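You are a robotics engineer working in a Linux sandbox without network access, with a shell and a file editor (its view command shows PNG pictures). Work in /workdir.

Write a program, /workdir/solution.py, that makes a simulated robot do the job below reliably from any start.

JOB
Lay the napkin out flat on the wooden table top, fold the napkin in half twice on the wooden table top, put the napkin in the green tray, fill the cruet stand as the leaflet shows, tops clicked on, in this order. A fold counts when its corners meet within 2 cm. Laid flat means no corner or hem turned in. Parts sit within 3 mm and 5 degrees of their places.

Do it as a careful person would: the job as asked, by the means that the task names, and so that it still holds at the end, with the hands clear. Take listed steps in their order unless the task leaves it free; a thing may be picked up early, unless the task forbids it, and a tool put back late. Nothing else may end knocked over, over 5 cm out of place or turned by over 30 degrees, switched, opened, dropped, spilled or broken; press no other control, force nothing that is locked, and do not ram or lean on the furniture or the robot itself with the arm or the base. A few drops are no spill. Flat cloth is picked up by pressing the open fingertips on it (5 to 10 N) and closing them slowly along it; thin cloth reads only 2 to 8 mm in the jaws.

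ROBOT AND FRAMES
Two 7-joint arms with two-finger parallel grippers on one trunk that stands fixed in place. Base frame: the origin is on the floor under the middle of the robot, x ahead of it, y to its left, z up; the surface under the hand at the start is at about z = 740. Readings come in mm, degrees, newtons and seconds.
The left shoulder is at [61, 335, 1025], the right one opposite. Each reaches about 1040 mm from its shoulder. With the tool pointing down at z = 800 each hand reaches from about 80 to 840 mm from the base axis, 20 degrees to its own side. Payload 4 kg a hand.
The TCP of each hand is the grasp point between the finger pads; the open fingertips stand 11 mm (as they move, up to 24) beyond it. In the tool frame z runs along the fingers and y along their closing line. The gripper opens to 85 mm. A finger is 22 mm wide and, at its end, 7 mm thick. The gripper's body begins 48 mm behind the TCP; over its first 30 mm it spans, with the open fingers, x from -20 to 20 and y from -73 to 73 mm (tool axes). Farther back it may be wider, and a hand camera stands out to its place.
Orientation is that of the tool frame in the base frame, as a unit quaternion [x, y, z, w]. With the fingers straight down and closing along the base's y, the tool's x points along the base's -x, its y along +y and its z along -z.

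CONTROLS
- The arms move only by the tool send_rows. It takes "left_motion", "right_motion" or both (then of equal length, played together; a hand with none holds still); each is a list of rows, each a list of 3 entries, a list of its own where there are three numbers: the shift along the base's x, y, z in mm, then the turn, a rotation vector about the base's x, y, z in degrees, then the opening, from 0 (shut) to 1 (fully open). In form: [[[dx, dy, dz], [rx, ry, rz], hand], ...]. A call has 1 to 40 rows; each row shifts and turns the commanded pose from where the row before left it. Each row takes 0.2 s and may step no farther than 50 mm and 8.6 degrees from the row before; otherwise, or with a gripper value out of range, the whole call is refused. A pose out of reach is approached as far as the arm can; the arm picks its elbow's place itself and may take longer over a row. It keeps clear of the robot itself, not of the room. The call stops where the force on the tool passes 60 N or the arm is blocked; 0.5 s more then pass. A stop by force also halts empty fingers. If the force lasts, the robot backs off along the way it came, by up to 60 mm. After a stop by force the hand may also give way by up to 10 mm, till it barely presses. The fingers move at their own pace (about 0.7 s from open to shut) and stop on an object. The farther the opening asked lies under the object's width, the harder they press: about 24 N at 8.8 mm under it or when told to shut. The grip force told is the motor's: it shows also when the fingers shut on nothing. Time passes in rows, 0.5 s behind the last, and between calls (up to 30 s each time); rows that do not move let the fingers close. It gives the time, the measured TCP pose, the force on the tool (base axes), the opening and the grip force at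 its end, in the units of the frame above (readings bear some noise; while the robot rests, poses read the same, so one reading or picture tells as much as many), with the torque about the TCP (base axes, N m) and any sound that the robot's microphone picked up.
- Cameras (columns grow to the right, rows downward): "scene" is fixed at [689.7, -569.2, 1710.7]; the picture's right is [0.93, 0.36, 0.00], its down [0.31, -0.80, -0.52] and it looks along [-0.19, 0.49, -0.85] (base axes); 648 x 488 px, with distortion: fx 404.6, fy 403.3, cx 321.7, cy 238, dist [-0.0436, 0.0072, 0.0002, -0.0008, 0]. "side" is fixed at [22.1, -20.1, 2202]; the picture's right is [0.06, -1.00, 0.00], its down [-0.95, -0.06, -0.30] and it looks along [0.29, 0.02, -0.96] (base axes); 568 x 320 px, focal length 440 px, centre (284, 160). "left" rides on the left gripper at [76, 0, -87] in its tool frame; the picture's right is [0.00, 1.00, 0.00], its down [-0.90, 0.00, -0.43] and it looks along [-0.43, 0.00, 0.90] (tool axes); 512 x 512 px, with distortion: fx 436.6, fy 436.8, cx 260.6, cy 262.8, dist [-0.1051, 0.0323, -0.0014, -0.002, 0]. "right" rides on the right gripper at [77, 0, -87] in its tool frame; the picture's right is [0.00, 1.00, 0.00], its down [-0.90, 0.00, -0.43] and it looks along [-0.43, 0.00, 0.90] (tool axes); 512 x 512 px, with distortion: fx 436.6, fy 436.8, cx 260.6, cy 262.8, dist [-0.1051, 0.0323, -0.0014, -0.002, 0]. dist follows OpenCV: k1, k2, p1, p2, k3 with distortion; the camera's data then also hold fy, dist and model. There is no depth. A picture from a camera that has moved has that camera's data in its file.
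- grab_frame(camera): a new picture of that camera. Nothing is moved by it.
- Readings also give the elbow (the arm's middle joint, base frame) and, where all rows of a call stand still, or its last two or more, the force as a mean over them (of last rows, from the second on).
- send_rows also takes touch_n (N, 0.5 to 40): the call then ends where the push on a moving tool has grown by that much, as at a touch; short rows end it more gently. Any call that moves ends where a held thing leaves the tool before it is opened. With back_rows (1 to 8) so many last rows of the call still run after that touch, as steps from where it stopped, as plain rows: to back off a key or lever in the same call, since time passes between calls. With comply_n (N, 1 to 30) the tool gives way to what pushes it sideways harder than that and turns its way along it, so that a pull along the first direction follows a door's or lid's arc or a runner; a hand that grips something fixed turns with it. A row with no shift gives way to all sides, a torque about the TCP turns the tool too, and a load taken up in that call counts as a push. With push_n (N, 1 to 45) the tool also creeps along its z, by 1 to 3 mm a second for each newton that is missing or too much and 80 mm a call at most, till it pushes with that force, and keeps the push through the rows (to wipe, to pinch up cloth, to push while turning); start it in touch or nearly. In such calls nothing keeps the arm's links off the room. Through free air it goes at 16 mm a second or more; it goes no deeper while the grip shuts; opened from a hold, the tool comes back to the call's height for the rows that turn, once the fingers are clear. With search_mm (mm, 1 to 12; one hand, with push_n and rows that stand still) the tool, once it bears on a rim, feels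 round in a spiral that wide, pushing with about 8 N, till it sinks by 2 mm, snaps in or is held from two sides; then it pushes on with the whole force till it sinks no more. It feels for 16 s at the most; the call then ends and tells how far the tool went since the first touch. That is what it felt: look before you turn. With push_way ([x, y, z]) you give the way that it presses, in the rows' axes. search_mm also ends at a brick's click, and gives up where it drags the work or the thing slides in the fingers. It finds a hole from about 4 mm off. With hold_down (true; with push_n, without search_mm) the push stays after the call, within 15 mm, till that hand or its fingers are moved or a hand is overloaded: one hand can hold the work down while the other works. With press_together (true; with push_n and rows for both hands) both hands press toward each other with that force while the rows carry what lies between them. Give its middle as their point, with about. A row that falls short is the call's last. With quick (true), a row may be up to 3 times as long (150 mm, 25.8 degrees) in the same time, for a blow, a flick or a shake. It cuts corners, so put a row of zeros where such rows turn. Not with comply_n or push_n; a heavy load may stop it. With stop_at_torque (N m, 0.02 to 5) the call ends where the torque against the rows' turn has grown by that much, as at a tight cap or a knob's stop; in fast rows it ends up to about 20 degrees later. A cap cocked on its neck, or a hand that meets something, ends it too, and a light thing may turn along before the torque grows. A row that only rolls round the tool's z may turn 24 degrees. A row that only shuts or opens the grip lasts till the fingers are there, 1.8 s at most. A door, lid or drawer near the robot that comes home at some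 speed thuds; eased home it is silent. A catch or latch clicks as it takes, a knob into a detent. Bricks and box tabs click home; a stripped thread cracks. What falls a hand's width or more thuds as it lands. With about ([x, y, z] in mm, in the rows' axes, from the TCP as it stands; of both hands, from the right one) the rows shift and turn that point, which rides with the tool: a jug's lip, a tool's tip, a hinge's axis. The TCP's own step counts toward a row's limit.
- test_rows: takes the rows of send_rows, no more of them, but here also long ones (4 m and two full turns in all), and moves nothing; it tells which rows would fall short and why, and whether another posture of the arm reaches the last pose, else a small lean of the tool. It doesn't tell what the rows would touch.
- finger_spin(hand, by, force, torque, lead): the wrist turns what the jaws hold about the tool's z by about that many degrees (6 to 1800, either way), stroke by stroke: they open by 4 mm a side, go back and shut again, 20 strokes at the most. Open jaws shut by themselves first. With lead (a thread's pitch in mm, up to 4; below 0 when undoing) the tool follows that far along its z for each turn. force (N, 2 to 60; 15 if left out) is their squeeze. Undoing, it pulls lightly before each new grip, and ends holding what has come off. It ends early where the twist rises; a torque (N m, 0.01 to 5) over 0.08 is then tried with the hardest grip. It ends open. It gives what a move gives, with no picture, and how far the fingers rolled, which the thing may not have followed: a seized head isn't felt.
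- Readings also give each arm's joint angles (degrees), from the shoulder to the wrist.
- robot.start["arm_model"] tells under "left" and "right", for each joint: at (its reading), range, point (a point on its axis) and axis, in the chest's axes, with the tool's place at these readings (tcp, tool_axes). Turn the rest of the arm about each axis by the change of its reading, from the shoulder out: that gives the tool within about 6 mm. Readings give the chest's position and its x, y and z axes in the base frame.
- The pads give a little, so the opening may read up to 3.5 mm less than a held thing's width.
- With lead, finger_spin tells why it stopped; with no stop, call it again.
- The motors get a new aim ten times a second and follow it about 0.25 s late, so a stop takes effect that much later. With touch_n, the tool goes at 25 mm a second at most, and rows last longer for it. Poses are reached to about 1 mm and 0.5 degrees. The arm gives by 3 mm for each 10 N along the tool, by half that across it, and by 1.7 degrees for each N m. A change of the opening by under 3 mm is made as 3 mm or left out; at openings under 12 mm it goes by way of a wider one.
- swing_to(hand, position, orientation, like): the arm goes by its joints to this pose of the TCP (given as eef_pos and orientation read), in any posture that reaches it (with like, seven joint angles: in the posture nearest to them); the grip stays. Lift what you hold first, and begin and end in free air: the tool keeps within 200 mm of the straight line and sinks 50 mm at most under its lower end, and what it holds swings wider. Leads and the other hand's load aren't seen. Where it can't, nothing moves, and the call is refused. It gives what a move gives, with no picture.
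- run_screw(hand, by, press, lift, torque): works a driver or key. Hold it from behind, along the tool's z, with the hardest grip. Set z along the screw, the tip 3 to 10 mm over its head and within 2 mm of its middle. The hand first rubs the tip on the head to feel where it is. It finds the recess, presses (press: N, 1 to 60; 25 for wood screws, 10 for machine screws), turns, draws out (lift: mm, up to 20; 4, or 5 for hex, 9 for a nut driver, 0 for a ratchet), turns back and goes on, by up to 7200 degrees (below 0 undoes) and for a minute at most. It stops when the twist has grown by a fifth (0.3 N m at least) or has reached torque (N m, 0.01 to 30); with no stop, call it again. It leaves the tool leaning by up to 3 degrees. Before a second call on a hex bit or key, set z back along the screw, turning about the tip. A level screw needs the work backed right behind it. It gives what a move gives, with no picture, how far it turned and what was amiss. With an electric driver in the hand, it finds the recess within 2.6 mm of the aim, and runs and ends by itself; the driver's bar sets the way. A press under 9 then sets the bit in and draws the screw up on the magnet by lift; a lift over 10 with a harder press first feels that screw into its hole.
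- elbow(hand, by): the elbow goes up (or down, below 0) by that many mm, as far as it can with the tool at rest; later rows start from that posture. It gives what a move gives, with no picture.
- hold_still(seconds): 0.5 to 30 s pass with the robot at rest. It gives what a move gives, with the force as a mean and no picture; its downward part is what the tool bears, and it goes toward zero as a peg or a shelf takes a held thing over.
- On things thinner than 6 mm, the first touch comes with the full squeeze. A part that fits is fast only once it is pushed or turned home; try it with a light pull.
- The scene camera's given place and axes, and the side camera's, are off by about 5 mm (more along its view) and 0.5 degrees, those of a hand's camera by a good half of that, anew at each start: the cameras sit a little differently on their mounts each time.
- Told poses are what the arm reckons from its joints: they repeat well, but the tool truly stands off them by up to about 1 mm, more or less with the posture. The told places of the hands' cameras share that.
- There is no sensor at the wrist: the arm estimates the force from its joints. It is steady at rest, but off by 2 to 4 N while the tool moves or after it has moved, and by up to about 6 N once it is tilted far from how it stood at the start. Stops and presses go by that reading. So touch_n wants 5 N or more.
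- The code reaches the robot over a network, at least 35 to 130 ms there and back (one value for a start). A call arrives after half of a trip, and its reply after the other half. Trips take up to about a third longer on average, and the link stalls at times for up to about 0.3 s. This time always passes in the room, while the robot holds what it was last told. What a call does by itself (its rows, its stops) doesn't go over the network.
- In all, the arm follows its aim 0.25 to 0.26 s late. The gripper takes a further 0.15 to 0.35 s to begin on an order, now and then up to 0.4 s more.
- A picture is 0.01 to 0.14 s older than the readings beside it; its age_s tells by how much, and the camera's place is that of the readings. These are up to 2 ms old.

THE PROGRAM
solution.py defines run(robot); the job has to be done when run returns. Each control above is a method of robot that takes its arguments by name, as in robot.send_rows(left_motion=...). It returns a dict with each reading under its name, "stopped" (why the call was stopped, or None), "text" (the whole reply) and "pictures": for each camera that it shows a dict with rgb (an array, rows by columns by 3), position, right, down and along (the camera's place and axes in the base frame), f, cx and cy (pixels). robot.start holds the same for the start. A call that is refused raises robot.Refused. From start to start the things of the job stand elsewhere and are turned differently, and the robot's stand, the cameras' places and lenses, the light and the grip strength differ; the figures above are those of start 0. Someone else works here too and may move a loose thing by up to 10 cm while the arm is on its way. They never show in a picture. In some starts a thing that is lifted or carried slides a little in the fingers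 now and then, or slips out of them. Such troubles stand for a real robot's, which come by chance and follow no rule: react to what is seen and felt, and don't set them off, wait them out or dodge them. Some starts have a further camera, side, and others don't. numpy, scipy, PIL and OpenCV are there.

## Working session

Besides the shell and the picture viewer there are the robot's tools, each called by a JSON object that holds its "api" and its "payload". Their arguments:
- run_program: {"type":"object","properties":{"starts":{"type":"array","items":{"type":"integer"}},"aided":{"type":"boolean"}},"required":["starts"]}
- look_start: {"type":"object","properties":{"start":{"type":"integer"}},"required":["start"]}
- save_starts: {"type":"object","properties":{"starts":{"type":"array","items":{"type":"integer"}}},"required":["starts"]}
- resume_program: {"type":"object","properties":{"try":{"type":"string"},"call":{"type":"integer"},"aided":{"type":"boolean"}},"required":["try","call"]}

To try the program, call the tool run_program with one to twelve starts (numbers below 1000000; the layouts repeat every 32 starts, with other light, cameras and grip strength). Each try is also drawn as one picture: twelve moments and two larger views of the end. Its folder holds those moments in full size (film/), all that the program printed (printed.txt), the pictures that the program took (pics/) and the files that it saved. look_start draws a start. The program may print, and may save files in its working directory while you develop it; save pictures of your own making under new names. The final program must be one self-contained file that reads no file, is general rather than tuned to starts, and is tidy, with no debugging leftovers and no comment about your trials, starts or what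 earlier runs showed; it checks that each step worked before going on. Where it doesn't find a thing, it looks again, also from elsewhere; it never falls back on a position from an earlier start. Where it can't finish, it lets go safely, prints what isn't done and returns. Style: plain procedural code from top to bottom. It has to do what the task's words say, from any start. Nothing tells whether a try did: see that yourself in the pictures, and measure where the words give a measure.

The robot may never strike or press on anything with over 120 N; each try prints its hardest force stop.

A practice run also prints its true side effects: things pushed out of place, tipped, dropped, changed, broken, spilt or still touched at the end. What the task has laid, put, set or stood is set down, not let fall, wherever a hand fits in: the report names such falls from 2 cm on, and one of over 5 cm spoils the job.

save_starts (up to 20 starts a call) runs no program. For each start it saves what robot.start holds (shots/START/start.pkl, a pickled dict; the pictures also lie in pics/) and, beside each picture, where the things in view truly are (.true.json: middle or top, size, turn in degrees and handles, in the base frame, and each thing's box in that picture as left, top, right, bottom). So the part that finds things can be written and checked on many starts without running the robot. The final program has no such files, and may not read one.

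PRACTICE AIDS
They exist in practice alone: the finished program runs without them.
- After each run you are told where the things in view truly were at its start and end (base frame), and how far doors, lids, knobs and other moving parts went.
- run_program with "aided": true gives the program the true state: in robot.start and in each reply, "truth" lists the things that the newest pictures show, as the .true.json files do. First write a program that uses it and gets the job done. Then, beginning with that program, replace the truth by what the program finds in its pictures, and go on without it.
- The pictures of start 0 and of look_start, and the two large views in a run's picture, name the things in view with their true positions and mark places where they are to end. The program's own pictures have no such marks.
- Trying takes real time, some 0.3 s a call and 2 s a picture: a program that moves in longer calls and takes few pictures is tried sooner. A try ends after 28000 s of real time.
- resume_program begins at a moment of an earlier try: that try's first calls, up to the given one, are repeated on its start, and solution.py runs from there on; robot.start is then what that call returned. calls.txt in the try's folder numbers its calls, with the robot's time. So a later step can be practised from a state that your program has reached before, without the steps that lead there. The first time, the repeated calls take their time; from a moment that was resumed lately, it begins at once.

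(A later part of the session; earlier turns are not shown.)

```bash
cd /workdir; cat dev/p0_core.py dev/p1_look.py
```

```text
import cv2
import numpy as np
from scipy import ndimage, optimize
from scipy.spatial.transform import Rotation

# All lengths are in mm and all angles in degrees, in the base frame.
HANDS = ("left", "right")
SHOULDER = {"left": np.array([61.0, 335.0, 1025.0]), "right": np.array([61.0, -335.0, 1025.0])}
UP = np.array([0.0, 0.0, 1.0])
FULL_OPENING = 85.0
CAMERA_IN_TOOL = np.array([76.5, 0.0, -87.0])
CAMERA_PITCH = 25.4
UPPER_ARM, FOREARM, TOOL_LENGTH = 420.8, 314.3, 310.0
ARM_REACH = (258.0, 716.0)

# What the program knows: the robot, its last reply, the grips asked for and all that was seen.
state = {}


class Unfinished(Exception):
    """A step of the job could not be done."""


class Lost(Exception):
    """The hand missed a thing, or no longer has it."""


# ---------------------------------------------------------------- geometry

def unit(vector):
    vector = np.asarray(vector, float)
    return vector / max(np.linalg.norm(vector), 1e-9)


def heading(vector):
    return np.degrees(np.arctan2(vector[1], vector[0]))


def direction(angle):
    return np.array([np.cos(np.radians(angle)), np.sin(np.radians(angle))])


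def wrap(angle, period=360.0):
    return (angle + period / 2) % period - period / 2


def at_height(xy, z):
    return np.array([xy[0], xy[1], z], float)


def distance(a, b):
    return float(np.linalg.norm(np.asarray(a)[:2] - np.asarray(b)[:2]))


def turn(rotation_vector):
    return Rotation.from_rotvec(rotation_vector, degrees=True).as_matrix()


def turn_between(first, second):
    return Rotation.from_matrix(second @ first.T).as_rotvec(degrees=True)


def tool_axes(yaw, lean=(0.0, 0.0)):
    """Fingers down with the camera on the side `yaw`, then tipped so that they point along `lean`."""
    return turn([lean[1], -lean[0], 0.0]) @ turn([0.0, 0.0, yaw]) @ np.diag([1.0, -1.0, -1.0])


def yaw_and_lean(axes):
    lean = unit(axes[:2, 2]) * np.degrees(np.arccos(np.clip(-axes[2, 2], -1, 1)))
    return heading(turn([-lean[1], lean[0], 0.0]) @ axes[:, 0]), lean


def bearing(hand, point):
    """The yaw at which the wrist is in the middle of its range."""
    return heading(np.asarray(point)[:2] - SHOULDER[hand][:2])


def arm_shape(hand, point, axes):
    """The wrist's distance from the shoulder, and how far the upper arm leans out with the elbow at its highest."""
    wrist = point - TOOL_LENGTH * axes[:, 2] - SHOULDER[hand]
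    reach = np.linalg.norm(wrist)
    spread = np.arccos(min((UPPER_ARM ** 2 + reach ** 2 - FOREARM ** 2) / (2 * UPPER_ARM * reach), 1.0))
    return reach, np.degrees(np.arccos(wrist[2] / reach) - spread)


def wrist_in_range(hand, point, axes, slack=0.0):
    """The upper arm has to stay leaning out: upright, it lets the shoulder wind round to its end stop."""
    reach, leaning = arm_shape(hand, point, axes)
    return ARM_REACH[0] - slack < reach < ARM_REACH[1] + slack and leaning > 10 - slack / 2


def comfortable(hand, point, axes):
    """Whether a pose lies well within the arm's range."""
    return wrist_in_range(hand, point, axes) and abs(wrap(yaw_and_lean(axes)[0] - bearing(hand, point))) <= 135


def eased(hand, point, axes):
    """The pose with the fingers leaning as much farther out or in as the arm's reach asks."""
    outward = direction(bearing(hand, point))
    for angle in sorted(range(-45, 60, 3), key=abs):
        leaning = turn([outward[1] * angle, -outward[0] * angle, 0.0]) @ axes
        if wrist_in_range(hand, point, leaning):
            return point, leaning
    return point, axes


# ---------------------------------------------------------------- motion

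def reading(hand, name):
    return np.array(state["reply"][f"{hand}_{name}"], float)


def position(hand):
    return reading(hand, "eef_pos")


def orientation(hand):
    return Rotation.from_quat(reading(hand, "orientation")).as_matrix()


def opening(hand):
    return float(reading(hand, "opening"))


def wound_yaw(hand):
    """The hand's yaw, with the full turn that its wrist stands in."""
    model = state["robot"].start["arm_model"][hand]
    sense = -np.sign(np.dot(model["axis"][6], model["tool_axes"][2]))
    rough = sense * reading(hand, "joint angles")[[4, 6]].sum() + bearing(hand, position(hand))
    return rough + wrap(yaw_and_lean(orientation(hand))[0] - rough)


def posture(hand, point, axes):
    """A pose as six numbers that can be blended without passing the wrist's end stop."""
    yaw, lean = yaw_and_lean(axes)
    return np.r_[point, bearing(hand, point) + wrap(yaw - bearing(hand, point)), lean]


def route(stops, speed=45.0, origin=None):
    """Poses along straight lines through stops {hand: (point, axes)}, from an origin or from where the hands are."""
    here = {hand: posture(hand, *origin[hand]) if origin else
            np.r_[position(hand), wound_yaw(hand), yaw_and_lean(orientation(hand))[1]] for hand in stops[0]}
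    paths = {hand: [] for hand in here}
    turn_rate = min(8.0, speed / 3 + 1)
    for stop in stops:
        steps = {hand: posture(hand, *pose) - here[hand] for hand, pose in stop.items()}
        count = int(max(max(np.linalg.norm(step[:3]) / speed, np.linalg.norm(step[3:]) / turn_rate)
                        for step in steps.values())) + 1
        for hand, step in steps.items():
            values = here[hand] + np.outer(np.arange(1, count + 1) / count, step)
            paths[hand] += [(value[:3], tool_axes(value[3], value[4:])) for value in values]
            here[hand] = values[-1]
    return paths


def path_to(goals, speed=45.0):
    return route([goals], speed)


def rows_along(paths):
    motions = {}
    for hand, path in paths.items():
        poses = [(position(hand), orientation(hand))] + list(path)
        motions[f"{hand}_motion"] = [
            [(b[0] - a[0]).tolist(), turn_between(a[1], b[1]).tolist(), state["grip"][hand] / FULL_OPENING]
            for a, b in zip(poses, poses[1:])]
    return motions


def send(motions, **options):
    """Plays rows of any number; returns why they were stopped, or None."""
    for first in range(0, len(next(iter(motions.values()))), 40):
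        part = {name: rows[first:first + 40] for name, rows in motions.items()}
        state["reply"] = state["robot"].send_rows(**part, **options)
        state["clicks"] += any(line.startswith("heard") and "snap" in line for line in state["reply"]["text"].splitlines())
        if state["reply"]["stopped"]:
            break
    return state["reply"]["stopped"]


def follow(paths, **options):
    return send(rows_along(paths), **options)


def move(hand, point, axes=None, speed=45.0, **options):
    axes = orientation(hand) if axes is None else axes
    return follow(path_to({hand: (np.asarray(point, float), axes)}, speed), **options)


def shift(hands, step, speed=45.0, **options):
    return follow(path_to({hand: (position(hand) + step, orientation(hand)) for hand in hands}, speed), **options)


def stands_at(hand, point, axes):
    return np.linalg.norm(position(hand) - point) < 4 and np.linalg.norm(turn_between(orientation(hand), axes)) < 3


def raise_elbow(hand, droop=45.0):
    """Brings the elbow back up where it has sunk to one side."""
    highest = SHOULDER[hand][2] + UPPER_ARM * np.cos(np.radians(arm_shape(hand, position(hand), orientation(hand))[1]))
    if highest - reading(hand, "elbow")[2] > droop:
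        state["reply"] = state["robot"].elbow(hand=hand, by=float(highest - reading(hand, "elbow")[2]))


def in_reach(paths):
    sparse = {hand: path[::-(len(path) // 40 + 1)][::-1] for hand, path in paths.items()}
    motions = rows_along(sparse)
    return "fall short" not in state["robot"].test_rows(**motions)["text"]


def set_grip(hands, widths, **options):
    """Takes the fingers through the given openings while the hands stand still."""
    still = [0.0, 0.0, 0.0]
    rows = [[still, still, float(width) / FULL_OPENING] for width in widths]
    state["grip"].update({hand: float(widths[-1]) for hand in hands})
    return send({f"{hand}_motion": rows for hand in hands}, **options)


def fingertip_reach(width):
    """How far the fingertips stand beyond the TCP at an opening."""
    return float(np.interp(width, [0, 20, 35, 50, 65, 75, 85], [24.4, 24.2, 23.3, 21.5, 18.5, 15.4, 11.0]))


# ---------------------------------------------------------------- cameras

def project(picture, points):
    """Pixel places of points."""
    offset = np.asarray(points, float) - picture["position"]
    depth = np.maximum(offset @ picture["along"], 1.0)
    x = np.clip(offset @ picture["right"] / depth, -1.2, 1.2)
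    y = np.clip(offset @ picture["down"] / depth, -1.2, 1.2)
    k1, k2, p1, p2, k3 = picture.get("dist", np.zeros(5))
    r = x * x + y * y
    scale = 1 + r * (k1 + r * (k2 + r * k3))
    return np.stack([picture["cx"] + picture["f"] * (x * scale + 2 * p1 * x * y + p2 * (r + 2 * x * x)),
                     picture["cy"] + picture.get("fy", picture["f"]) * (y * scale + p1 * (r + 2 * y * y) + 2 * p2 * x * y)], -1)


def sight_lines(picture, pixels):
    """Unit vectors from the camera through pixels."""
    matrix = np.array([[picture["f"], 0, picture["cx"]], [0, picture.get("fy", picture["f"]), picture["cy"]], [0, 0, 1]])
    flat = cv2.undistortPoints(np.asarray(pixels, float).reshape(-1, 1, 2), matrix,
                               np.asarray(picture.get("dist", np.zeros(5)), float)).reshape(-1, 2)
    lines = np.outer(flat[:, 0], picture["right"]) + np.outer(flat[:, 1], picture["down"]) + picture["along"]
    return lines / np.linalg.norm(lines, axis=1, keepdims=True)


def on_level(picture, pixels, z):
    """Where the sight lines through pixels meet the level z."""
    lines = sight_lines(picture, pixels)
    return picture["position"] + lines * ((z - picture["position"][2]) / lines[:, 2:])


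def looking_down(camera_point, yaw=0.0, lean=(0.0, 0.0)):
    """The hand's pose that puts its camera at a point, looking down but for `lean`."""
    axes = turn([lean[1], -lean[0], 0.0]) @ tool_axes(yaw, direction(yaw) * CAMERA_PITCH)
    return camera_point - axes @ CAMERA_IN_TOOL, axes


# ---------------------------------------------------------------- pictures

# Tints are the logs of red over green and of green over blue; colours are ranges of tint, less the wood's.
WOOD_TINT = np.array([0.38, 0.47])
COLOURS = {"oil cruet": ((-9, -0.5), (0.0, 9)), "vinegar cruet": ((-0.15, 9), (-9, -0.6)),
           "cheese shaker": ((-0.25, 0.3), (0.6, 9)), "chili shaker": ((0.55, 9), (-0.5, 0.3)),
           "grey": ((-0.55, -0.12), (-0.6, -0.15)), "tray": ((-9, -0.38), (-0.55, -0.05)),
           "stand": ((-0.17, 0.15), (-0.45, -0.13)), "red": ((0.22, 9), (-0.7, -0.05)), "cloth": ((-0.42, 9), (-0.8, -0.15))}


def blurred(layer, sigma):
    return cv2.GaussianBlur(layer, (0, 0), sigma)


def disc(size):
    return cv2.getStructuringElement(cv2.MORPH_ELLIPSE, (int(size) | 1, int(size) | 1))


def edge_field(logs):
    """Edges as vectors at twice their angle, of a length that levels off at one."""
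    across, down = (cv2.Sobel(logs, cv2.CV_32F, *order, scale=1 / 8) for order in ((1, 0), (0, 1)))
    field = np.dstack([(down ** 2 - across ** 2).mean(2), (-2 * across * down).mean(2)])
    length = np.linalg.norm(field, axis=2, keepdims=True) + 1e-9
    return field / np.sqrt(length) / (np.sqrt(length) + 0.05)


def finger_mask(picture, point, axes, width):
    mask = np.zeros(picture["rgb"].shape[:2], np.uint8)
    for side in (1, -1):
        corners = [(x, side * (width / 2 + y), fingertip_reach(width) - back)
                   for half, ys, back in ((13, (-2, 10), -2), (14, (-2, 22), 36), (20, (-8, 40), 60))
                   for x in (half, -half) for y in ys]
        outline = cv2.convexHull(project(picture, point + np.array(corners) @ axes.T).astype(np.int32))
        cv2.fillConvexPoly(mask, outline, 1)
    return mask > 0


def prepared(picture, hand, point, axes, width):
    """Adds to a picture its colours as told from the table's wood, its edges and its dark spots."""
    picture = {key: np.array(value, float) if isinstance(value, list) else value for key, value in picture.items()}
    logs = np.log(blurred(picture["rgb"].astype(np.float32), 0.8) + 6)
    tint = logs[..., :2] - logs[..., 1:]
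    picture.update(light=logs.mean(2), edges=edge_field(logs))
    if hand not in state["cameras"]:
        wood = np.linalg.norm(tint - WOOD_TINT, axis=2) < 0.3
        state["cameras"][hand] = {"wood": np.median(tint[wood], axis=0), "shift": mount_shift(picture, point, axes, width)}
    picture["position"] = picture["position"] + axes @ state["cameras"][hand]["shift"]
    picture["tint"] = tint - state["cameras"][hand]["wood"]
    picture["clear"] = (~finger_mask(picture, point, axes, width)).astype(np.float32)
    return picture


def look(hand):
    picture = state["robot"].grab_frame(camera=hand)["pictures"][hand]
    return prepared(picture, hand, position(hand), orientation(hand), opening(hand))


def sample(layer, pixels):
    """A layer's values at pixel places; zero outside the picture."""
    flat = pixels.reshape(-1, 2).astype(np.float32)
    rows = np.resize(flat, (len(flat) // 1024 + 1, 1024, 2))
    values = cv2.remap(layer, rows, None, cv2.INTER_LINEAR)
    return values.reshape(-1, *layer.shape[2:])[:len(flat)].reshape(*pixels.shape[:-1], *layer.shape[2:])


def edge_match(picture, points, tangents, sigma):
    """How well the picture has edges that run along the tangents at the points."""
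    pixels = project(picture, points)
    run = project(picture, points + tangents) - pixels
    angle = 2 * np.arctan2(run[..., 1], run[..., 0])
    field = sample(softened(picture, "edges", sigma), pixels)
    return field[..., 0] * np.cos(angle) + field[..., 1] * np.sin(angle)


def step_up(values, level, width):
    return np.clip((values - level) / width + 0.5, 0, 1)


def cue(picture, name):
    """How much each pixel shows a colour, a small hole or something black, from 0 to 1."""
    light = picture["light"]
    per_mm = picture["f"] / (picture["position"][2] - TABLE)
    if name == "checks":
        return cv2.morphologyEx(cue(picture, "red"), cv2.MORPH_CLOSE, np.ones((int(26 * per_mm) | 1,) * 2))
    if name == "redness":
        return step_up(picture["tint"][..., 0], 0.1, 0.8)
    if name == "paleness":
        return -picture["tint"][..., 1]
    if name == "hole":
        xx, yy, xy = (cv2.Sobel(blurred(light, per_mm), cv2.CV_32F, *order, scale=0.25) for order in ((2, 0), (0, 2), (1, 1)))
        return step_up(((xx + yy) / 2 - np.hypot((xx - yy) / 2, xy)) * (per_mm ** 2 + 1), 0.08, 0.12)
    if name == "black":
        around = cv2.morphologyEx(light, cv2.MORPH_CLOSE, np.ones((int(45 * per_mm) | 1,) * 2))
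        return step_up(around - light, 0.6, 1.0) * step_up(-np.abs(picture["tint"][..., 0] + 0.3), -0.2, 0.15)
    bounds = [step_up(picture["tint"][..., index], low, 0.14) * step_up(-picture["tint"][..., index], -high, 0.14)
              for index, (low, high) in enumerate(COLOURS[name])]
    return bounds[0] * bounds[1]


def softened(picture, name, sigma):
    if (name, sigma) not in picture:
        layer = picture[name] if name in picture else cue(picture, name)
        picture[name, sigma] = blurred(layer, sigma)
    return picture[name, sigma]


def best_fit(score, guesses, spread):
    """The values, from the guesses on, that score best, and their score. The pictures sharpen as it goes."""
    random, values, spread = np.random.default_rng(0), np.array(guesses, float), np.array(spread, float)
    for sigma in (2.0, 2.0, 2.0, 1.0, 1.0, 1.0, 1.0, 1.0, 1.0):
        marks = score(values, sigma)
        best = values[np.argsort(-marks)[:12]]
        values = np.vstack([best, np.repeat(best, 14, axis=0) + random.normal(size=(14 * len(best), len(spread))) * spread])
        spread = spread * 0.66
    return best[0], float(marks.max())


def mount_shift(picture, point, axes, width):
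    """How far the camera sits from its told place, in the tool frame, judged by where it sees the fingertips."""
    tip, half = fingertip_reach(width), width / 2
    marks = [((x, half, tip), (0, -0.7, 0.7)) for x in np.linspace(-9, 6, 8)]
    marks += [((-11, half, tip - back), (-0.7, -0.7, 0)) for back in np.linspace(4, 24, 8)]
    marks += [((8, half + y, tip), (0.7, 0, 0.7)) for y in np.linspace(2, 5, 8)]
    points, outward = np.concatenate([marks, np.array(marks) * [1, -1, 1]]).transpose(1, 0, 2)

    def score(shifts, sigma):
        inside, outside = (sample(softened(picture, "light", sigma),
                                  project(picture, point + (points + side * sigma * outward - shifts[:, None]) @ axes.T))
                           for side in (-0.4, 0.4))
        return np.tanh(np.exp(outside - inside) / 3 - 1 / 3).mean(1)

    return best_fit(score, np.mgrid[-8:9:2, -8:9:2, -8:9:4].reshape(3, -1).T, [1.5, 1.5, 2.0])[0]
```

```bash
cd /workdir; cat dev/p2_room.py dev/p6_cloth.py dev/p8_job.py dev/p9_run.py
```

```text
# ---------------------------------------------------------------- keeping clear

TABLE = 740.0
TABLE_SIZE, TABLE_MIDDLE = np.array([800.0, 1280.0]), np.array([160.0, 140.0])
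BOARD = np.array([340.0, 230.0, 8.0])
STAND = np.array([132.0, 132.0, 26.0])
TRAY = np.array([220.0, 220.0, 22.0])
LEAFLET_WIDTH, LEAFLET_HEIGHT, LEAFLET_DEPTH, LEAFLET_LEAN = 420.0, 265.0, 193.0, 34.0
WELL_SPACING, WELL_RADIUS = 68.0, 23.25
OUT_OF_REACH = "out of reach"

# Each kind of part as cylinders (radius, from, to) along its axis, and where the fingertips take it.
SHAPES = {"cruet": [(22.5, 0, 72), (16.0, 72, 84), (9.3, 84, 108)], "shaker": [(22.5, 0, 72)],
          "pourer": [(13.0, 0, 16), (4.5, 16, 26), (2.4, 26, 40)], "top": [(22.5, 0, 16)]}
MIDDLE = {"cruet": 44.0, "shaker": 36.0, "pourer": 7.0, "top": 16.0}
KINDS = {"oil cruet": "cruet", "vinegar cruet": "cruet", "cheese shaker": "shaker", "chili shaker": "shaker",
         "first pourer": "pourer", "second pourer": "pourer", "first top": "top", "second top": "top"}


def radius_of(name):
    return SHAPES[KINDS[name]][0][0]


def height_of(name):
    return SHAPES[KINDS[name]][-1][2]


def middle_of(name):
    return state[name]["foot"] + state[name]["axis"] * MIDDLE[KINDS[name]]


def local(thing, points):
    """Points in the level frame of a thing with a foot and a yaw."""
    return (np.asarray(points, float) - thing["foot"]) @ turn([0.0, 0.0, thing["yaw"]])


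def box_distance(offsets, half_sizes):
    excess = np.abs(offsets) - half_sizes
    return np.linalg.norm(np.maximum(excess, 0), axis=-1) + np.minimum(excess.max(-1), 0)


def board_distance(xy):
    """How far points lie outside the serving board; below zero on it."""
    points = np.concatenate([xy, np.zeros_like(xy[..., :1])], -1)
    return box_distance(local(state["board"], points)[..., :2], BOARD[:2] / 2)


def floor_at(xy):
    return TABLE + BOARD[2] * (board_distance(np.asarray(xy, float)[..., :2]) < 0)


def room_at(points, ignore=()):
    """The distance from each point to the nearest thing on the table, or to the walls at its far and right edges."""
    leaflet = local(state["leaflet"], points)
    face = leaflet @ [-np.cos(np.radians(LEAFLET_LEAN)), 0.0, np.sin(np.radians(LEAFLET_LEAN))]
    block = box_distance(leaflet - [LEAFLET_DEPTH / 2, 0, 0], [LEAFLET_DEPTH / 2, LEAFLET_WIDTH / 2, LEAFLET_HEIGHT])
    from_middle = (points[..., :2] - state["board"]["foot"][:2] - TABLE_MIDDLE) * [1, -1]
    room = np.minimum(np.maximum(face, block), (TABLE_SIZE / 2 - from_middle).min(-1))
    for name, size in (("tray", TRAY), ("stand", STAND)):
        if name in state and name not in ignore:
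            room = np.minimum(room, box_distance(local(state[name], points), size * [0.5, 0.5, 1.0]))
    for name, kind in KINDS.items():
        if name in state and name not in ignore:
            offsets = points - state[name]["foot"]
            along = offsets @ state[name]["axis"]
            across = np.linalg.norm(offsets - along[..., None] * state[name]["axis"], axis=-1)
            for radius, low, high in SHAPES[kind]:
                inside = np.stack([across, along - (low + high) / 2], -1)
                room = np.minimum(room, box_distance(inside, [radius, (high - low) / 2]))
    return room


def hand_balls(width):
    """Balls (x, y, z, radius) in the tool frame that cover the hand at an opening."""
    tip, half = fingertip_reach(width), width / 2
    finger = [(6, 3.5, 5, 5), (6, 3.5, 17, 5), (6, 5, 29, 6), (7, 12, 45, 11), (7, 18, 62, 13)]
    balls = [(a * x, b * (half + y), tip - back, radius) for x, y, back, radius in finger for a in (1, -1) for b in (1, -1)]
    balls += [(0, y, -68, 21) for y in (-40, 0, 40)]
    balls += [(0, 0, z, 45) for z in (-115, -150, -190, -230, -270, -310)]
    return np.array(balls + [(80, 0, -100, 32), (45, 0, -195, 45)], float)


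def hand_room(poses, width, ignore=(), load=None):
    """The least room that the hand, and balls that it carries, have at any of the poses."""
    balls = hand_balls(width) if load is None else np.vstack([hand_balls(width), load])
    points = np.array([point + balls[:, :3] @ axes.T for point, axes in poses])
    over_table = np.where(balls[:, 3] > 25, points[..., 2] - TABLE - BOARD[2], np.inf)
    return float((np.minimum(room_at(points, ignore), over_table) - balls[:, 3]).min())


def floor_room(point, axes, width):
    """How far the hand stays above the table and the board."""
    balls = hand_balls(width)
    centres = point + balls[:, :3] @ axes.T
    floor = TABLE + BOARD[2] * (board_distance(centres[:, :2]) < balls[:, 3] + 1)
    return float((centres[:, 2] - balls[:, 3] - floor).min())


def way_to(hand, point, axes, ignore=(), load=None):
    """Stops that lead up, across and down to a pose, no higher than it takes to clear everything."""
    start, start_axes = position(hand), orientation(hand)
    farther, nearer = (start, point) if start[0] > point[0] else (point, start)
    ways = []
    for level in np.arange(min(start[2], point[2]), 1150.0, 15.0):
        first = eased(hand, at_height(start, max(level, start[2])), start_axes)
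        last = eased(hand, at_height(point, max(level, point[2])), axes)
        corner = eased(hand, np.array([nearer[0], farther[1], max(first[0][2], last[0][2])]), axes if farther is point else start_axes)
        for stops in ([last], [corner, last]):
            crossing = route([{hand: pose} for pose in stops], 25.0, {hand: first})[hand]
            room = hand_room([first] + crossing, state["grip"][hand], ignore, load)
            if not all(wrist_in_range(hand, *pose, slack=10) for pose in crossing):
                room = min(room, 10) - 5
            ways.append((room, ([first] if level > start[2] else []) + stops + ([(point, axes)] if level > point[2] else [])))
            if room > 14:
                return ways[-1][1]
    return max(ways, key=lambda way: way[0])[1]


def travel(hand, point, axes, speed=45.0, ignore=(), load=None):
    """Takes a hand to a pose over the things in its way. Returns why it is not there, or None."""
    raise_elbow(hand)
    paths = route([{hand: pose} for pose in way_to(hand, point, axes, ignore, load)], speed)
    if not in_reach(paths):
        return OUT_OF_REACH
    return follow(paths) or (None if stands_at(hand, point, axes) else OUT_OF_REACH)


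def withdraw(hand, height, speed=20.0):
    """Lifts an empty hand."""
    goal = eased(hand, position(hand) + UP * height, orientation(hand))
    if move(hand, *goal, speed=speed):
        move(hand, *goal, speed=speed)


def outside_work_area(xy):
    """How far points lie to the right of the strip between the board and the tray, where the napkin is folded."""
    return BOARD[1] / 2 - local(state["board"], np.c_[xy, np.zeros(len(xy))])[:, 1]


def free_spots(near, radius, ignore=(), clear_of_work=None):
    """Level places with room for a thing and for the hand that takes it again, the nearest to a point first."""
    board = state["board"]["foot"]
    grid = np.stack(np.meshgrid(board[0] + np.arange(-200, 300, 8.0), board[1] + np.arange(-460, 460, 8.0)), -1).reshape(-1, 2)
    table = box_distance(grid - board[:2] - TABLE_MIDDLE, TABLE_SIZE / 2) < -radius - 25
    reach = np.linalg.norm(grid - SHOULDER["right"][:2], axis=1)
    level = (board_distance(grid) > radius + 4) | (board_distance(grid) < -min(radius, 50) - 4)
    grid = grid[level & table & (reach > 280 + radius) & (reach < 630 - radius)]
    if clear_of_work is not None:
        grid = grid[outside_work_area(grid) > clear_of_work]
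    points = np.c_[grid, floor_at(grid)]
    crowding = np.maximum(max(radius + 25, 68) - room_at(points + 10 * UP, ignore), 0)
    return points[np.argsort(np.linalg.norm(grid - near[:2], axis=1) + crowding ** 2 / 3)]


# ---------------------------------------------------------------- seeing the napkin

# The napkin's side, its stripes and the narrower stripe along each hem.
NAPKIN, STRIPE, HEM_STRIPE = 312.0, 14.65, 9.5


def napkin_shape(pictures, middle, z=TABLE + 1):
    """The napkin as seen from straight above: its outline, anticlockwise, and its cells of one mm. None if not in view."""
    red, places = plan_view(pictures, "red", middle, 360, z, 1)
    free = on_table(places)
    red = (free & (red > 0.5)).astype(np.uint8)
    checks = cv2.morphologyEx(red, cv2.MORPH_CLOSE, disc(31))
    cloth, pale = (plan_view(pictures, name, middle, 360, z, 1)[0] for name in ("cloth", "paleness"))
    cloth = (cloth > 0.5) & (pale > 0.7 * np.median(np.r_[pale[red > 0], 0]))
    rim = cv2.dilate(red, disc(31)) & cloth & (board_distance(places[..., :2]) > 1)
    count, labels, sizes, _ = cv2.connectedComponentsWithStats(cv2.morphologyEx(checks | rim, cv2.MORPH_OPEN, disc(5)))
    if count < 2 or sizes[1:, cv2.CC_STAT_AREA].max() < 5000:
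        return None
    mask = ndimage.binary_fill_holes(labels == 1 + np.argmax(sizes[1:, cv2.CC_STAT_AREA]))
    border = max(cv2.findContours(mask.astype(np.uint8), cv2.RETR_EXTERNAL, cv2.CHAIN_APPROX_NONE)[0], key=len)[:, 0]
    line = ndimage.gaussian_filter1d(places[border[:, 1], border[:, 0], :2], 1.5, axis=0, mode="wrap")
    if cv2.contourArea(line.astype(np.float32), oriented=True) < 0:
        line = line[::-1]
    return {"outline": line, "cells": places[mask][:, :2]}


def add_relief(shape, second):
    """Notes how high the napkin stands everywhere: at that level its checks agree between its picture and a second one."""
    levels, likeness = np.arange(-8.0, 56.0), []
    for z in levels:
        views = [plan_view([picture], "light", shape["cells"].mean(0), 250, TABLE + z, 2)[0] for picture in (shape["picture"], second)]
        one, other = (view - blurred(view, 2.4) for view in views)
        likeness.append(blurred(one * other, 2.4) / np.sqrt((blurred(one ** 2, 2.4) + 2e-4) * (blurred(other ** 2, 2.4) + 2e-4)))
    shape["relief"] = np.where(np.max(likeness, 0) > 0.55, levels[np.argmax(likeness, 0)], 20).astype(np.float32)
    shape["origin"] = shape["cells"].mean(0) - 250
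    shape["relief"] -= min(bulge(shape, shape["cells"][::5], 5), 5)


def bulge(shape, points, percent=85):
    """How high the napkin stands at the highest of some points. A single layer lies flat; a fold stands up as a roll."""
    return float(np.percentile(sample(shape["relief"], (points - shape["origin"])[:, ::-1] / 2), percent))


def corner_match(picture, values, sigma):
    """How well corners (x, y, heading of the first hem) match, for each colouring of the stripes at their two hems."""
    steps = np.arange(2.0, 39.0, 3.0)
    patch = np.stack(np.meshgrid(steps, steps, indexing="ij"), -1).reshape(-1, 2)
    stripes = np.floor((patch - HEM_STRIPE) / STRIPE)
    patterns = np.array([np.array([0.0, 0.4, 1.0])[((stripes + 1 + reds) % 2).sum(1).astype(int)]
                         for reds in ((0, 0), (0, 1), (1, 0), (1, 1))])
    hems = [np.vstack([np.c_[steps, 0 * steps + side], np.c_[0 * steps + side, steps]]) for side in (2.0, -2.0)]
    frames = turn(np.outer(values[:, 2], -UP))[:, :2]
    redness, inside, outside = (
        sample(softened(picture, name, sigma / 2), project(picture, np.c_[values[:, :2], 0 * values[:, 0] + TABLE + 2][:, None] + points @ frames))
        for name, points in (("redness", patch), ("cloth", hems[0]), ("cloth", hems[1])))
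    redness, patterns = (layer - layer.mean(1, keepdims=True) for layer in (redness, patterns))
    likeness = redness @ patterns.T / np.outer(np.linalg.norm(redness, axis=1) + 0.1, np.linalg.norm(patterns, axis=1))
    return likeness * np.maximum((inside - outside).mean(1, keepdims=True), 0)


def corner_near(picture, point, yaw, reach):
    """The best match for a corner of the napkin near a point: its place, its two hems, their colours and its score."""
    guesses = grid_about(point, reach, 3, yaw + np.arange(-20, 21, 5))
    values, score = best_fit(lambda values, sigma: corner_match(picture, values, sigma).max(1), guesses, [1.5, 1.5, 3])
    second_is_red, first_is_red = divmod(int(corner_match(picture, values[None], 1.0).argmax()), 2)
    return {"point": values[:2], "hems": direction(values[2] + np.array([0, 90])).T, "red": (first_is_red, second_is_red), "score": score}


def true_corners(shape):
    """The corners of the outline, each with how well it has the stripes of the napkin's own corners."""
    line = shape["outline"]
    ahead, behind = (np.roll(line, step, axis=0) - line for step in (-22, 22))
    angle = (heading(behind.T) - heading(ahead.T)) % 360
    sharpest = np.nonzero((angle == ndimage.minimum_filter1d(angle, 31, mode="wrap")) & (angle < 135))[0]
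    return [corner_near(shape["picture"], line[index], heading(ahead[index]) + angle[index] / 2 - 45, 6) for index in sharpest]


def as_rectangle(shape):
    """Straight lines through the outline's four sides: their corners, anticlockwise from the near right, their lengths and its worst stray."""
    line = shape["outline"]
    corners = cv2.boxPoints(cv2.minAreaRect(line.astype(np.float32))).astype(float)
    corners = corners[np.argsort(heading((corners - corners.mean(0)).T))]
    for _ in range(3):
        sides = []
        for first, second in zip(corners, np.roll(corners, -1, axis=0)):
            along = unit(second - first)
            share, off = (line - first) @ along / distance(first, second), (line - first) @ [-along[1], along[0]]
            near = line[(share > 0.08) & (share < 0.92) & (np.abs(off) < 40)]
            vx, vy, x, y = cv2.fitLine(np.vstack([near, first, second]).astype(np.float32), cv2.DIST_HUBER, 2, 0.01, 0.01)[:, 0]
            sides.append([vy, -vx, vy * x - vx * y])
        corners = np.array([np.linalg.lstsq(pair[:, :2], pair[:, 2], rcond=None)[0]
                            for pair in np.stack([np.roll(sides, 1, axis=0), sides], 1)])
    stray = max(abs(cv2.pointPolygonTest(corners.astype(np.float32), point.tolist(), True)) for point in line[::3])
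    gaps = np.linalg.norm(line[:, None] - corners, axis=2).min(0)
    return corners, np.linalg.norm(np.roll(corners, -1, axis=0) - corners, axis=1), max(stray, gaps.max() - 3)


def open_share(shape):
    return len(shape["cells"]) / NAPKIN ** 2


def nothing_turned_in(shape):
    """Whether the spread napkin shows its own corners and hems. Opposite hems differ in colour; one turned in shows the wrong one."""
    rough = as_rectangle(shape)[0]
    corners = [corner_near(shape["picture"], point, heading(after - point), 9) for point, after in zip(rough, np.roll(rough, -1, axis=0))]
    points, reds = (np.array([corner[key] for corner in corners]) for key in ("point", "red"))
    colours_fit = all(reds[:, 0] == np.roll(reds[:, 1], -1)) and all(reds[:, 0] != np.roll(reds[:, 0], 2))
    dent = max(cv2.pointPolygonTest(points.astype(np.float32), point.tolist(), True) for point in shape["outline"][::3])
    shortest = np.linalg.norm(points - np.roll(points, 1, axis=0), axis=1).min()
    return colours_fit and min(corner["score"] for corner in corners) > 0.22 and dent < 11 and shortest > NAPKIN - 16


def hem_middle(picture, first, second):
    """The napkin's own middle on the side from one corner to the next: the nearest place where its stripes change."""
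    along, middle = unit(second - first), (first + second) / 2
    offsets, depths = np.arange(-2 * STRIPE, 2 * STRIPE, 0.5), np.arange(3, 3 + 2 * STRIPE)
    places = at_height(middle, TABLE + 1) + offsets[:, None, None] * at_height(along, 0) + depths[:, None] * np.cross(UP, at_height(along, 0))
    profile = sample(softened(picture, "redness", 0.5), project(picture, places)).mean(1)
    reddest = np.angle((profile - profile.mean()) @ np.exp(1j * np.pi * offsets / STRIPE)) * STRIPE / np.pi
    return middle + along * wrap(reddest + STRIPE / 2, STRIPE)


# ---------------------------------------------------------------- the job

def clear_work_area():
    """Moves the bottles and the stand out of the strip where the napkin is to be spread."""
    if "stand" not in state:
        uncover_stand()
        rest("left")
    for name in KINDS:
        persist(park_part, name)
    uncover_stand()
    rest("left")
    persist(park_stand)


def let_go_safely():
    """Sets down whatever the hands still hold and lifts them."""
    for hand in HANDS:
        if state["grip"][hand] == 0:
            shift([hand], UP * (TABLE + 15 - position(hand)[2]), 8, touch_n=7)
            set_grip([hand], [min(opening(hand) + 24, FULL_OPENING)])
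            withdraw(hand, 70)
    state.pop("held", None)


def attempt(what, step, *arguments):
    """Takes a step of the job; where it fails, lets go and tells what is not done."""
    try:
        step(*arguments)
    except (Unfinished, state["robot"].Refused) as reason:
        print(f"Not done: {what} ({reason})")
        let_go_safely()
        return False
    return True


def run(robot):
    state.update(robot=robot, reply=robot.start, grip=dict.fromkeys(HANDS, FULL_OPENING), cameras={}, placed=[], clicks=0,
                 random=np.random.default_rng(0))
    if attempt("any of the job", first_look):
        attempt("clearing a place for the napkin", clear_work_area)
        attempt("the napkin", do_napkin)
        attempt("the cruet stand", fill_stand)
        for hand in HANDS:
            rest(hand)
```

```bash
cd /workdir; sed -n 1,300p dev/p7_napkin.py
```

```text
# ---------------------------------------------------------------- handling the napkin

SIDE = {"left": 1, "right": -1}
FINGERS = 24.0
# Where the fingers pinch a corner: along the hem between the hands, and in from it.
CORNER_PINCH = [37.0, 15.0]
PINCH_WIDTH = 44
# The corners of a fold have to lie closer together than this, as the outline shows them.
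CORNERS_MEET = 18.0
# How the flap's hinge runs to the hem when the strip's end is stood up, and the least that the jaws read on two layers.
FLAP_ANGLE, TWO_LAYERS = 60.0, 1.4
# The heading, from the tray's own, along which the napkin is drawn in: near the tray's diagonal, but clear of the leaflet.
TRAY_APPROACH = 122.0
MOST_PASSES, MOST_FOLDS = 20, 8


def near_edge():
    return state["board"]["foot"][0] + TABLE_MIDDLE[0] - TABLE_SIZE[0] / 2


def far_edge(y):
    """How far from the robot the spread napkin can lie before it meets the leaflet."""
    x, far_hem = 900.0, np.array([(0, y + side * NAPKIN / 2, TABLE) for side in (1, -1)])
    while local(state["leaflet"], far_hem + [x, 0, 0])[:, 0].max() > 0:
        x -= 4
    return x


def work_middle():
    """The middle of the free strip between the board, the tray, the leaflet and the table's near edge."""
    board, tray = state["board"]["foot"], state["tray"]
    tray_side = tray["foot"][1] - TRAY[0] / np.sqrt(2) * np.cos(np.radians(abs(wrap(tray["yaw"], 90)) - 45))
    y = (board[1] + BOARD[1] / 2 + tray_side) / 2
    return np.array([min(max(470.0, near_edge() + NAPKIN / 2 + 55), far_edge(y) - NAPKIN / 2 - 40), y])


def see_napkin(place, z=TABLE + 1):
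    """The whole napkin as the left camera sees it from above; it is searched for if it is not at the place."""
    if distance(position("right"), REST["right"]) > 5:
        rest("right")
    elsewhere = [work_middle() + offset for offset in ((0, 0), (0, 300), (0, -200))]
    for _ in range(7):
        picture = view_from("left", place - [45, 0], 520, 0.0)
        shape = napkin_shape([picture], place, z)
        if shape is None:
            place = elsewhere[0]
            elsewhere = elsewhere[1:] + [place]
            continue
        shape["picture"] = picture
        middle = (shape["outline"].min(0) + shape["outline"].max(0)) / 2
        around = np.c_[shape["outline"], 0 * shape["outline"][:, 0] + z][:, None] + np.mgrid[-9:10:18, -9:10:18, :1].reshape(3, -1).T
        if distance(middle, place) < 25 or distance(middle, place) < 90 and sample(picture["clear"], project(picture, around)).min() > 0.5:
            return shape
        place = middle
    raise Unfinished("the napkin was not found")


def tip_pose(hand, tip, yaw, pitch=0.0, roll=0.0, fingers=FINGERS):
    """The pose with the fingertips' lowest edge at a point, leaning as much more as the arm's reach asks."""
    way = outward = direction(bearing(hand, tip))
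    if abs(direction(yaw) @ outward) > 0.6 and tip[2] < TABLE + 40:
        way = direction(yaw)
    elif tip[0] < 420 and tip[2] > TABLE + 120 and distance(tip, SHOULDER[hand]) < 520:
        way = direction(0)
    for more in sorted(range(-48, 49, 2), key=abs) + [0]:
        axes = tool_axes(yaw, direction(yaw) * pitch + direction(yaw + 90) * roll + way * more)
        point = tip - axes[:, 2] * fingers + UP * 11 * abs(axes[2, 0])
        if wrist_in_range(hand, point, axes):
            break
    return point, axes


def fingertips(hand):
    return position(hand) + orientation(hand)[:, 2] * FINGERS


def pair_at(middle, z, angle, span, turns, fingers=FINGERS):
    """Poses of both hands, `span` apart on a line that runs toward the left one; turns are (yaw off the line, pitch, roll)."""
    return {hand: tip_pose(hand, at_height(middle + direction(angle) * SIDE[hand] * span / 2, z),
                           angle + turns[hand][0], *turns[hand][1:], fingers=fingers) for hand in turns}


def gap_between(poses, width):
    balls = hand_balls(width)
    left, right = (poses[hand][0] + balls[:, :3] @ poses[hand][1].T for hand in HANDS)
    return float((np.linalg.norm(left[:, None] - right, axis=2) - balls[:, 3] - balls[:, 3:]).min())


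def strain(hand, pose, width):
    """How awkward a pose is for an arm: its lean, its wrist's turn and how near it comes to things."""
    yaw, lean = yaw_and_lean(pose[1])
    swing = abs(wrap(yaw - bearing(hand, pose[0])))
    return (np.linalg.norm(lean) / 12 + max(swing - 130, 0) ** 2 / 150 + max(5 - hand_room([pose], width), 0)
            + 50 * (not wrist_in_range(hand, *pose)))


def plan_pair(stages, span, yaws, width, roll=0.0):
    """The least awkward turns for both hands through stages (middle, z, angle), the first of them on the cloth, and their cost."""
    options = {hand: [] for hand in HANDS}
    for hand in HANDS:
        for yaw in yaws[hand]:
            for pitch in range(-24, 25, 6):
                turns = (yaw, pitch, roll * np.sin(np.radians(yaw + 90)))
                poses = [pair_at(*stage, span, {hand: turns})[hand] for stage in stages]
                askew = abs(poses[0][1][2, 1]) * 57 - abs(roll)
                cost = np.mean([strain(hand, pose, width * (pose is poses[0])) for pose in poses]) + abs(askew)
                options[hand].append((cost, turns, poses))
    plans = [(left[0] + right[0] + max(38 - min(gap_between(dict(zip(HANDS, poses)), width) for poses in zip(left[2], right[2])), 0) / 4,
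              {"left": left[1], "right": right[1]}) for left in options["left"] for right in options["right"]]
    return min(plans, key=lambda plan: plan[0])


def come_over(poses, width, height):
    """Brings the hands to a height over poses, round each other and the things. False if the arms cannot get there."""
    over = {hand: (point + UP * height, axes) for hand, (point, axes) in poses.items()}
    ways = []
    for hand in poses:
        state["grip"][hand] = width
        raise_elbow(hand)
    for level, aside in ((0, 0), (910, 0), (910, 70), (910, 150), (980, 150), (980, 240)):
        stops = [{hand: eased(hand, at_height(point + [0, SIDE[hand] * aside, 0], max(point[2], level)), axes)
                  for hand, (point, axes) in ends.items()}
                 for ends in ({hand: (position(hand), orientation(hand)) for hand in poses}, over)]
        paths = route(stops + [over], 42)
        room = min(hand_room(path, width) for path in paths.values())
        if len(poses) == 2:
            room = min(room, *(gap_between(dict(zip(paths, both)), width) - 30 for both in zip(*paths.values())))
        ways.append((-min(room, 12) // 3, len(ways), paths))
    for _, _, paths in sorted(ways):
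        if in_reach({hand: paths[hand] + [poses[hand]] for hand in poses}):
            return not follow(paths)
    return False


def holding(hands=HANDS):
    return all(opening(hand) > 0.7 for hand in hands)


def clear_off(hands=HANDS):
    """Opens the fingers a little and lifts them off the cloth."""
    set_grip(hands, [12, 24])
    follow(path_to({hand: eased(hand, position(hand) + UP * 90, orientation(hand)) for hand in hands}, 25))


def slide_fingers(ways, widths, force):
    """Takes pressed fingers through openings while each hand moves its way by half of the change, so one finger stays put."""
    start = state["grip"][next(iter(ways))]
    steps = np.abs(np.diff([start, *widths])) / 2
    state["grip"].update({hand: float(widths[-1]) for hand in ways})
    send({f"{hand}_motion": [[[*(way * step).tolist(), 0.0], [0.0, 0.0, 0.0], float(width) / FULL_OPENING]
                             for step, width in zip(steps, widths)] for hand, way in ways.items()}, push_n=force)


def pinch_up(poses, width, way=np.zeros(2), force=8):
    """Presses the open fingertips on the cloth under them and closes them along it."""
    hands = list(poses)
    follow(path_to({hand: (point - axes[:, 2] * 6, axes) for hand, (point, axes) in poses.items()}, 8), touch_n=12)
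    set_grip(hands, [width] * (force - 1), push_n=force)
    slide_fingers({hand: way for hand in hands}, np.linspace(width, 0, 6)[1:], force - 1)
    shift(hands, UP * 12, 10)


def pinch(poses, width, way=np.zeros(2)):
    """Pinches the cloth at the poses, wider where it slides out. True if each hand then holds it; if not, all have let go."""
    if not come_over(poses, width, 50):
        return False
    pinch_up(poses, width, way)
    missed = {hand: pose for hand, pose in poses.items() if not holding([hand])}
    if missed:
        set_grip(missed, [width + 10])
        pinch_up(missed, width + 10, way)
    held = holding(poses)
    if not held:
        clear_off(list(poses))
    return held


def lay_down(start, end, floor, hang, angle, span, turns):
    """Lowers hanging cloth along a curve that brushes its hem back on the table and keeps it drawn out behind the hands."""
    shares = np.linspace(0, 1, int(distance(start, end) / 13))
    heights = floor + 6 + hang * (1 - shares ** 1.6) + 24 * np.maximum(1 - shares / 0.2, 0) ** 2
    stops = [pair_at(start + (end - start) * share, z, angle, span, turns) for share, z in zip(shares, heights)]
    follow(route(stops[:1], 20))
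    if follow(route(stops[1:])):
        follow(route(stops[-1:], 15), touch_n=15)


def laying_line(way):
    """Where the hands begin and end as they lay the napkin down away from the robot (1) or toward it (-1)."""
    x, y = work_middle()
    end = x + NAPKIN / 2 - CORNER_PINCH[1] if way > 0 else max(near_edge() + 34, 245)
    start = max(end - 390, 235) if way > 0 else min(end + 390, far_edge(y) - 8)
    return np.array([start, y]), np.array([end, y])


def hold_at(shape, point, along, inward, worth, red=None):
    """A place to pinch along a hem. It is worth less where the cloth is not flat: layers that are pinched together cling."""
    patch = point + np.mgrid[-30:31:4, -13:-2:5].reshape(2, -1).T @ np.array([along, inward])
    return {"point": point, "along": along, "inward": inward, "red": red, "worth": worth - 0.09 * max(bulge(shape, patch) - 4, 0)}


def possible_holds(shape):
    """Corners and stretches of the outline, each as held for the hem that leaves it anticlockwise and for the one that leaves clockwise."""
    holds, line = [], shape["outline"]
    for corner in true_corners(shape):
        if corner["score"] > 0.27:
            holds.append([hold_at(shape, corner["point"] + CORNER_PINCH @ corner["hems"][::sense], *corner["hems"][::sense],
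                                  0.75 + min(corner["score"], 0.6) / 2, corner["red"][::sense]) for sense in (1, -1)])
    for behind, point, ahead in zip(*(np.roll(line, step, axis=0)[::16] for step in (30, 0, -30))):
        along, middle = unit(ahead - behind), (ahead + behind) / 2
        inward = direction(heading(along) + 90)
        holds.append([hold_at(shape, middle + inward * CORNER_PINCH[1], sense * along, inward, 0.55 - distance(point, middle) / 25)
                      for sense in (1, -1)])
    return holds


def fetch_napkin(shape):
    """Lifts the napkin with one hand off whatever it lies on and lays it lengthwise in the free strip."""
    ways = []
    for hold, _ in possible_holds(shape):
        on_tray = np.abs(local(state["tray"], at_height(hold["point"], 0))[:2]).max() < TRAY[0] / 2
        tip, worth = at_height(hold["point"], floor_at(hold["point"]) + 5 * on_tray), hold["worth"] + 0.08 * state["random"].normal()
        for hand in HANDS:
            for way in (1, -1):
                yaw = heading(-way * hold["inward"])
                ways.append((strain(hand, tip_pose(hand, tip, yaw), PINCH_WIDTH) + (hand == "right") - 15 * worth, hand, tip, yaw, way))
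    _, hand, tip, yaw, way = min(ways, key=lambda entry: entry[0])
    if hand == "right":
        rest("left")
    if pinch({hand: tip_pose(hand, tip, yaw)}, PINCH_WIDTH):
        turns, (start, end) = {hand: (0.0, 0.0, 0.0)}, laying_line(way)
        lifted = tip[:2] + (shape["cells"].mean(0) - tip[:2]) * 0.6
        follow(route([{hand: tip_pose(hand, at_height(lifted, TABLE + 370), yaw)}, pair_at(start, TABLE + 370, 0, 0, turns)], 35))
        lay_down(start, end, TABLE + 10, 335, 0, 0, turns)
        clear_off([hand])


def share_a_hem(first, second):
    """Whether two holds are corners whose stripes tell that one hem runs between them."""
    return bool(first["red"] and second["red"]) and first["red"][0] == second["red"][0] and first["red"][1] != second["red"][1]


def ways_to_hold(shape):
    """Pairs of places to lift the napkin by, with their worth: best are two of its corners that share a hem."""
    holds, ways = [pair for pair in possible_holds(shape) if max(hold["worth"] for hold in pair) > 0.2], []
    for first, _ in holds:
        for _, second in holds:
            between = second["point"] - first["point"]
            if 135 < np.linalg.norm(between) < NAPKIN - 40 and min(first["worth"], second["worth"]) > 0.2:
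                facing = (first["along"] - second["along"]) @ unit(between) / 2
                worth = first["worth"] + second["worth"] + (0.3 + open_share(shape) ** 2) * facing + np.linalg.norm(between) / 1000
                ways.append((worth + 0.35 * share_a_hem(first, second), first, second))
    return ways


def plan_spreading(left, right):
    """How the hands pinch at two places and which way they then draw the napkin out, and the cost of it."""
    between = left["point"] - right["point"]
    plan = {"middle": (left["point"] + right["point"]) / 2, "angle": heading(between), "span": np.linalg.norm(between), "off": {},
            "holds": {"left": left, "right": right}}
    yaws, bulk = {}, 0.0
    for hand, hold in zip(HANDS, (left, right)):
        swing = wrap(heading(hold["along"]) + SIDE[hand] * 90 - bearing(hand, hold["point"]))
        plan["off"][hand] = np.clip(swing, -135, 135) - swing
        yaws[hand] = [bearing(hand, hold["point"]) + np.clip(swing, -135, 135) - plan["angle"]]
        bulk += hold["inward"] @ direction(heading(hold["along"]) + SIDE[hand] * 90)
    plan["way"] = 1 if bulk < -0.5 else -1
    plan["z"] = max(floor_at(left["point"]), floor_at(right["point"]))
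    cost, plan["turns"] = plan_pair([(plan["middle"], plan["z"], plan["angle"])], plan["span"], yaws, PINCH_WIDTH)
    crossed = max(abs(wrap(plan["angle"] - 90)) - 95, 0)
    return cost + sum(map(abs, plan["off"].values())) / 12 + crossed / 8 + 2 * (plan["way"] < 0), plan


def choose_holds(shape, boldness):
    """The best plan to spread the napkin, or None; the bolder, the more of a chance the lesser ones get."""
    ways = [(worth + boldness * state["random"].normal(), first, second) for worth, first, second in ways_to_hold(shape)]
    plans = []
    for worth, first, second in sorted(ways, key=lambda way: -way[0])[:60]:
        for holds in ((first, second), (second, first)):
            if holds[0]["point"][1] > holds[1]["point"][1] - 90 and all(cost > -worth for cost, _ in plans):
                cost, plan = plan_spreading(*holds)
                plans += [(cost / 15 - worth, plan)] * int(cost < 14)
    return min(plans, key=lambda entry: entry[0])[1] if plans else None


def spread(plan):
    """Lifts the napkin by two places, draws it taut and lays it down again. False if the hands found no hold."""
    span, turns, way = plan["span"], plan["turns"], plan["way"]
    if not pinch(pair_at(plan["middle"], plan["z"], plan["angle"], span, turns), PINCH_WIDTH):
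        return False
    (start, end), angle = laying_line(way), 90 + wrap(plan["angle"] - 90)
    level = {hand: np.array([plan["off"][hand] - 90, 0.0, 0.0]) for hand in HANDS}
    stops = [pair_at(plan["middle"], TABLE + 110, angle, span - 12, turns)]
    for share in (0.25, 0.5, 0.75, 1.0):
        blend = {hand: level[hand] + (1 - share) * (turns[hand] + np.array([plan["angle"] - angle, 0, 0]) - level[hand]) for hand in HANDS}
        stops.append(pair_at(plan["middle"] + (work_middle() - plan["middle"]) * share, TABLE + min(110 + 330 * share, 335),
                             angle + (90 - angle) * share, min(span - 12, span + (205 - span) * share), blend))
    follow(route(stops, 35))
```

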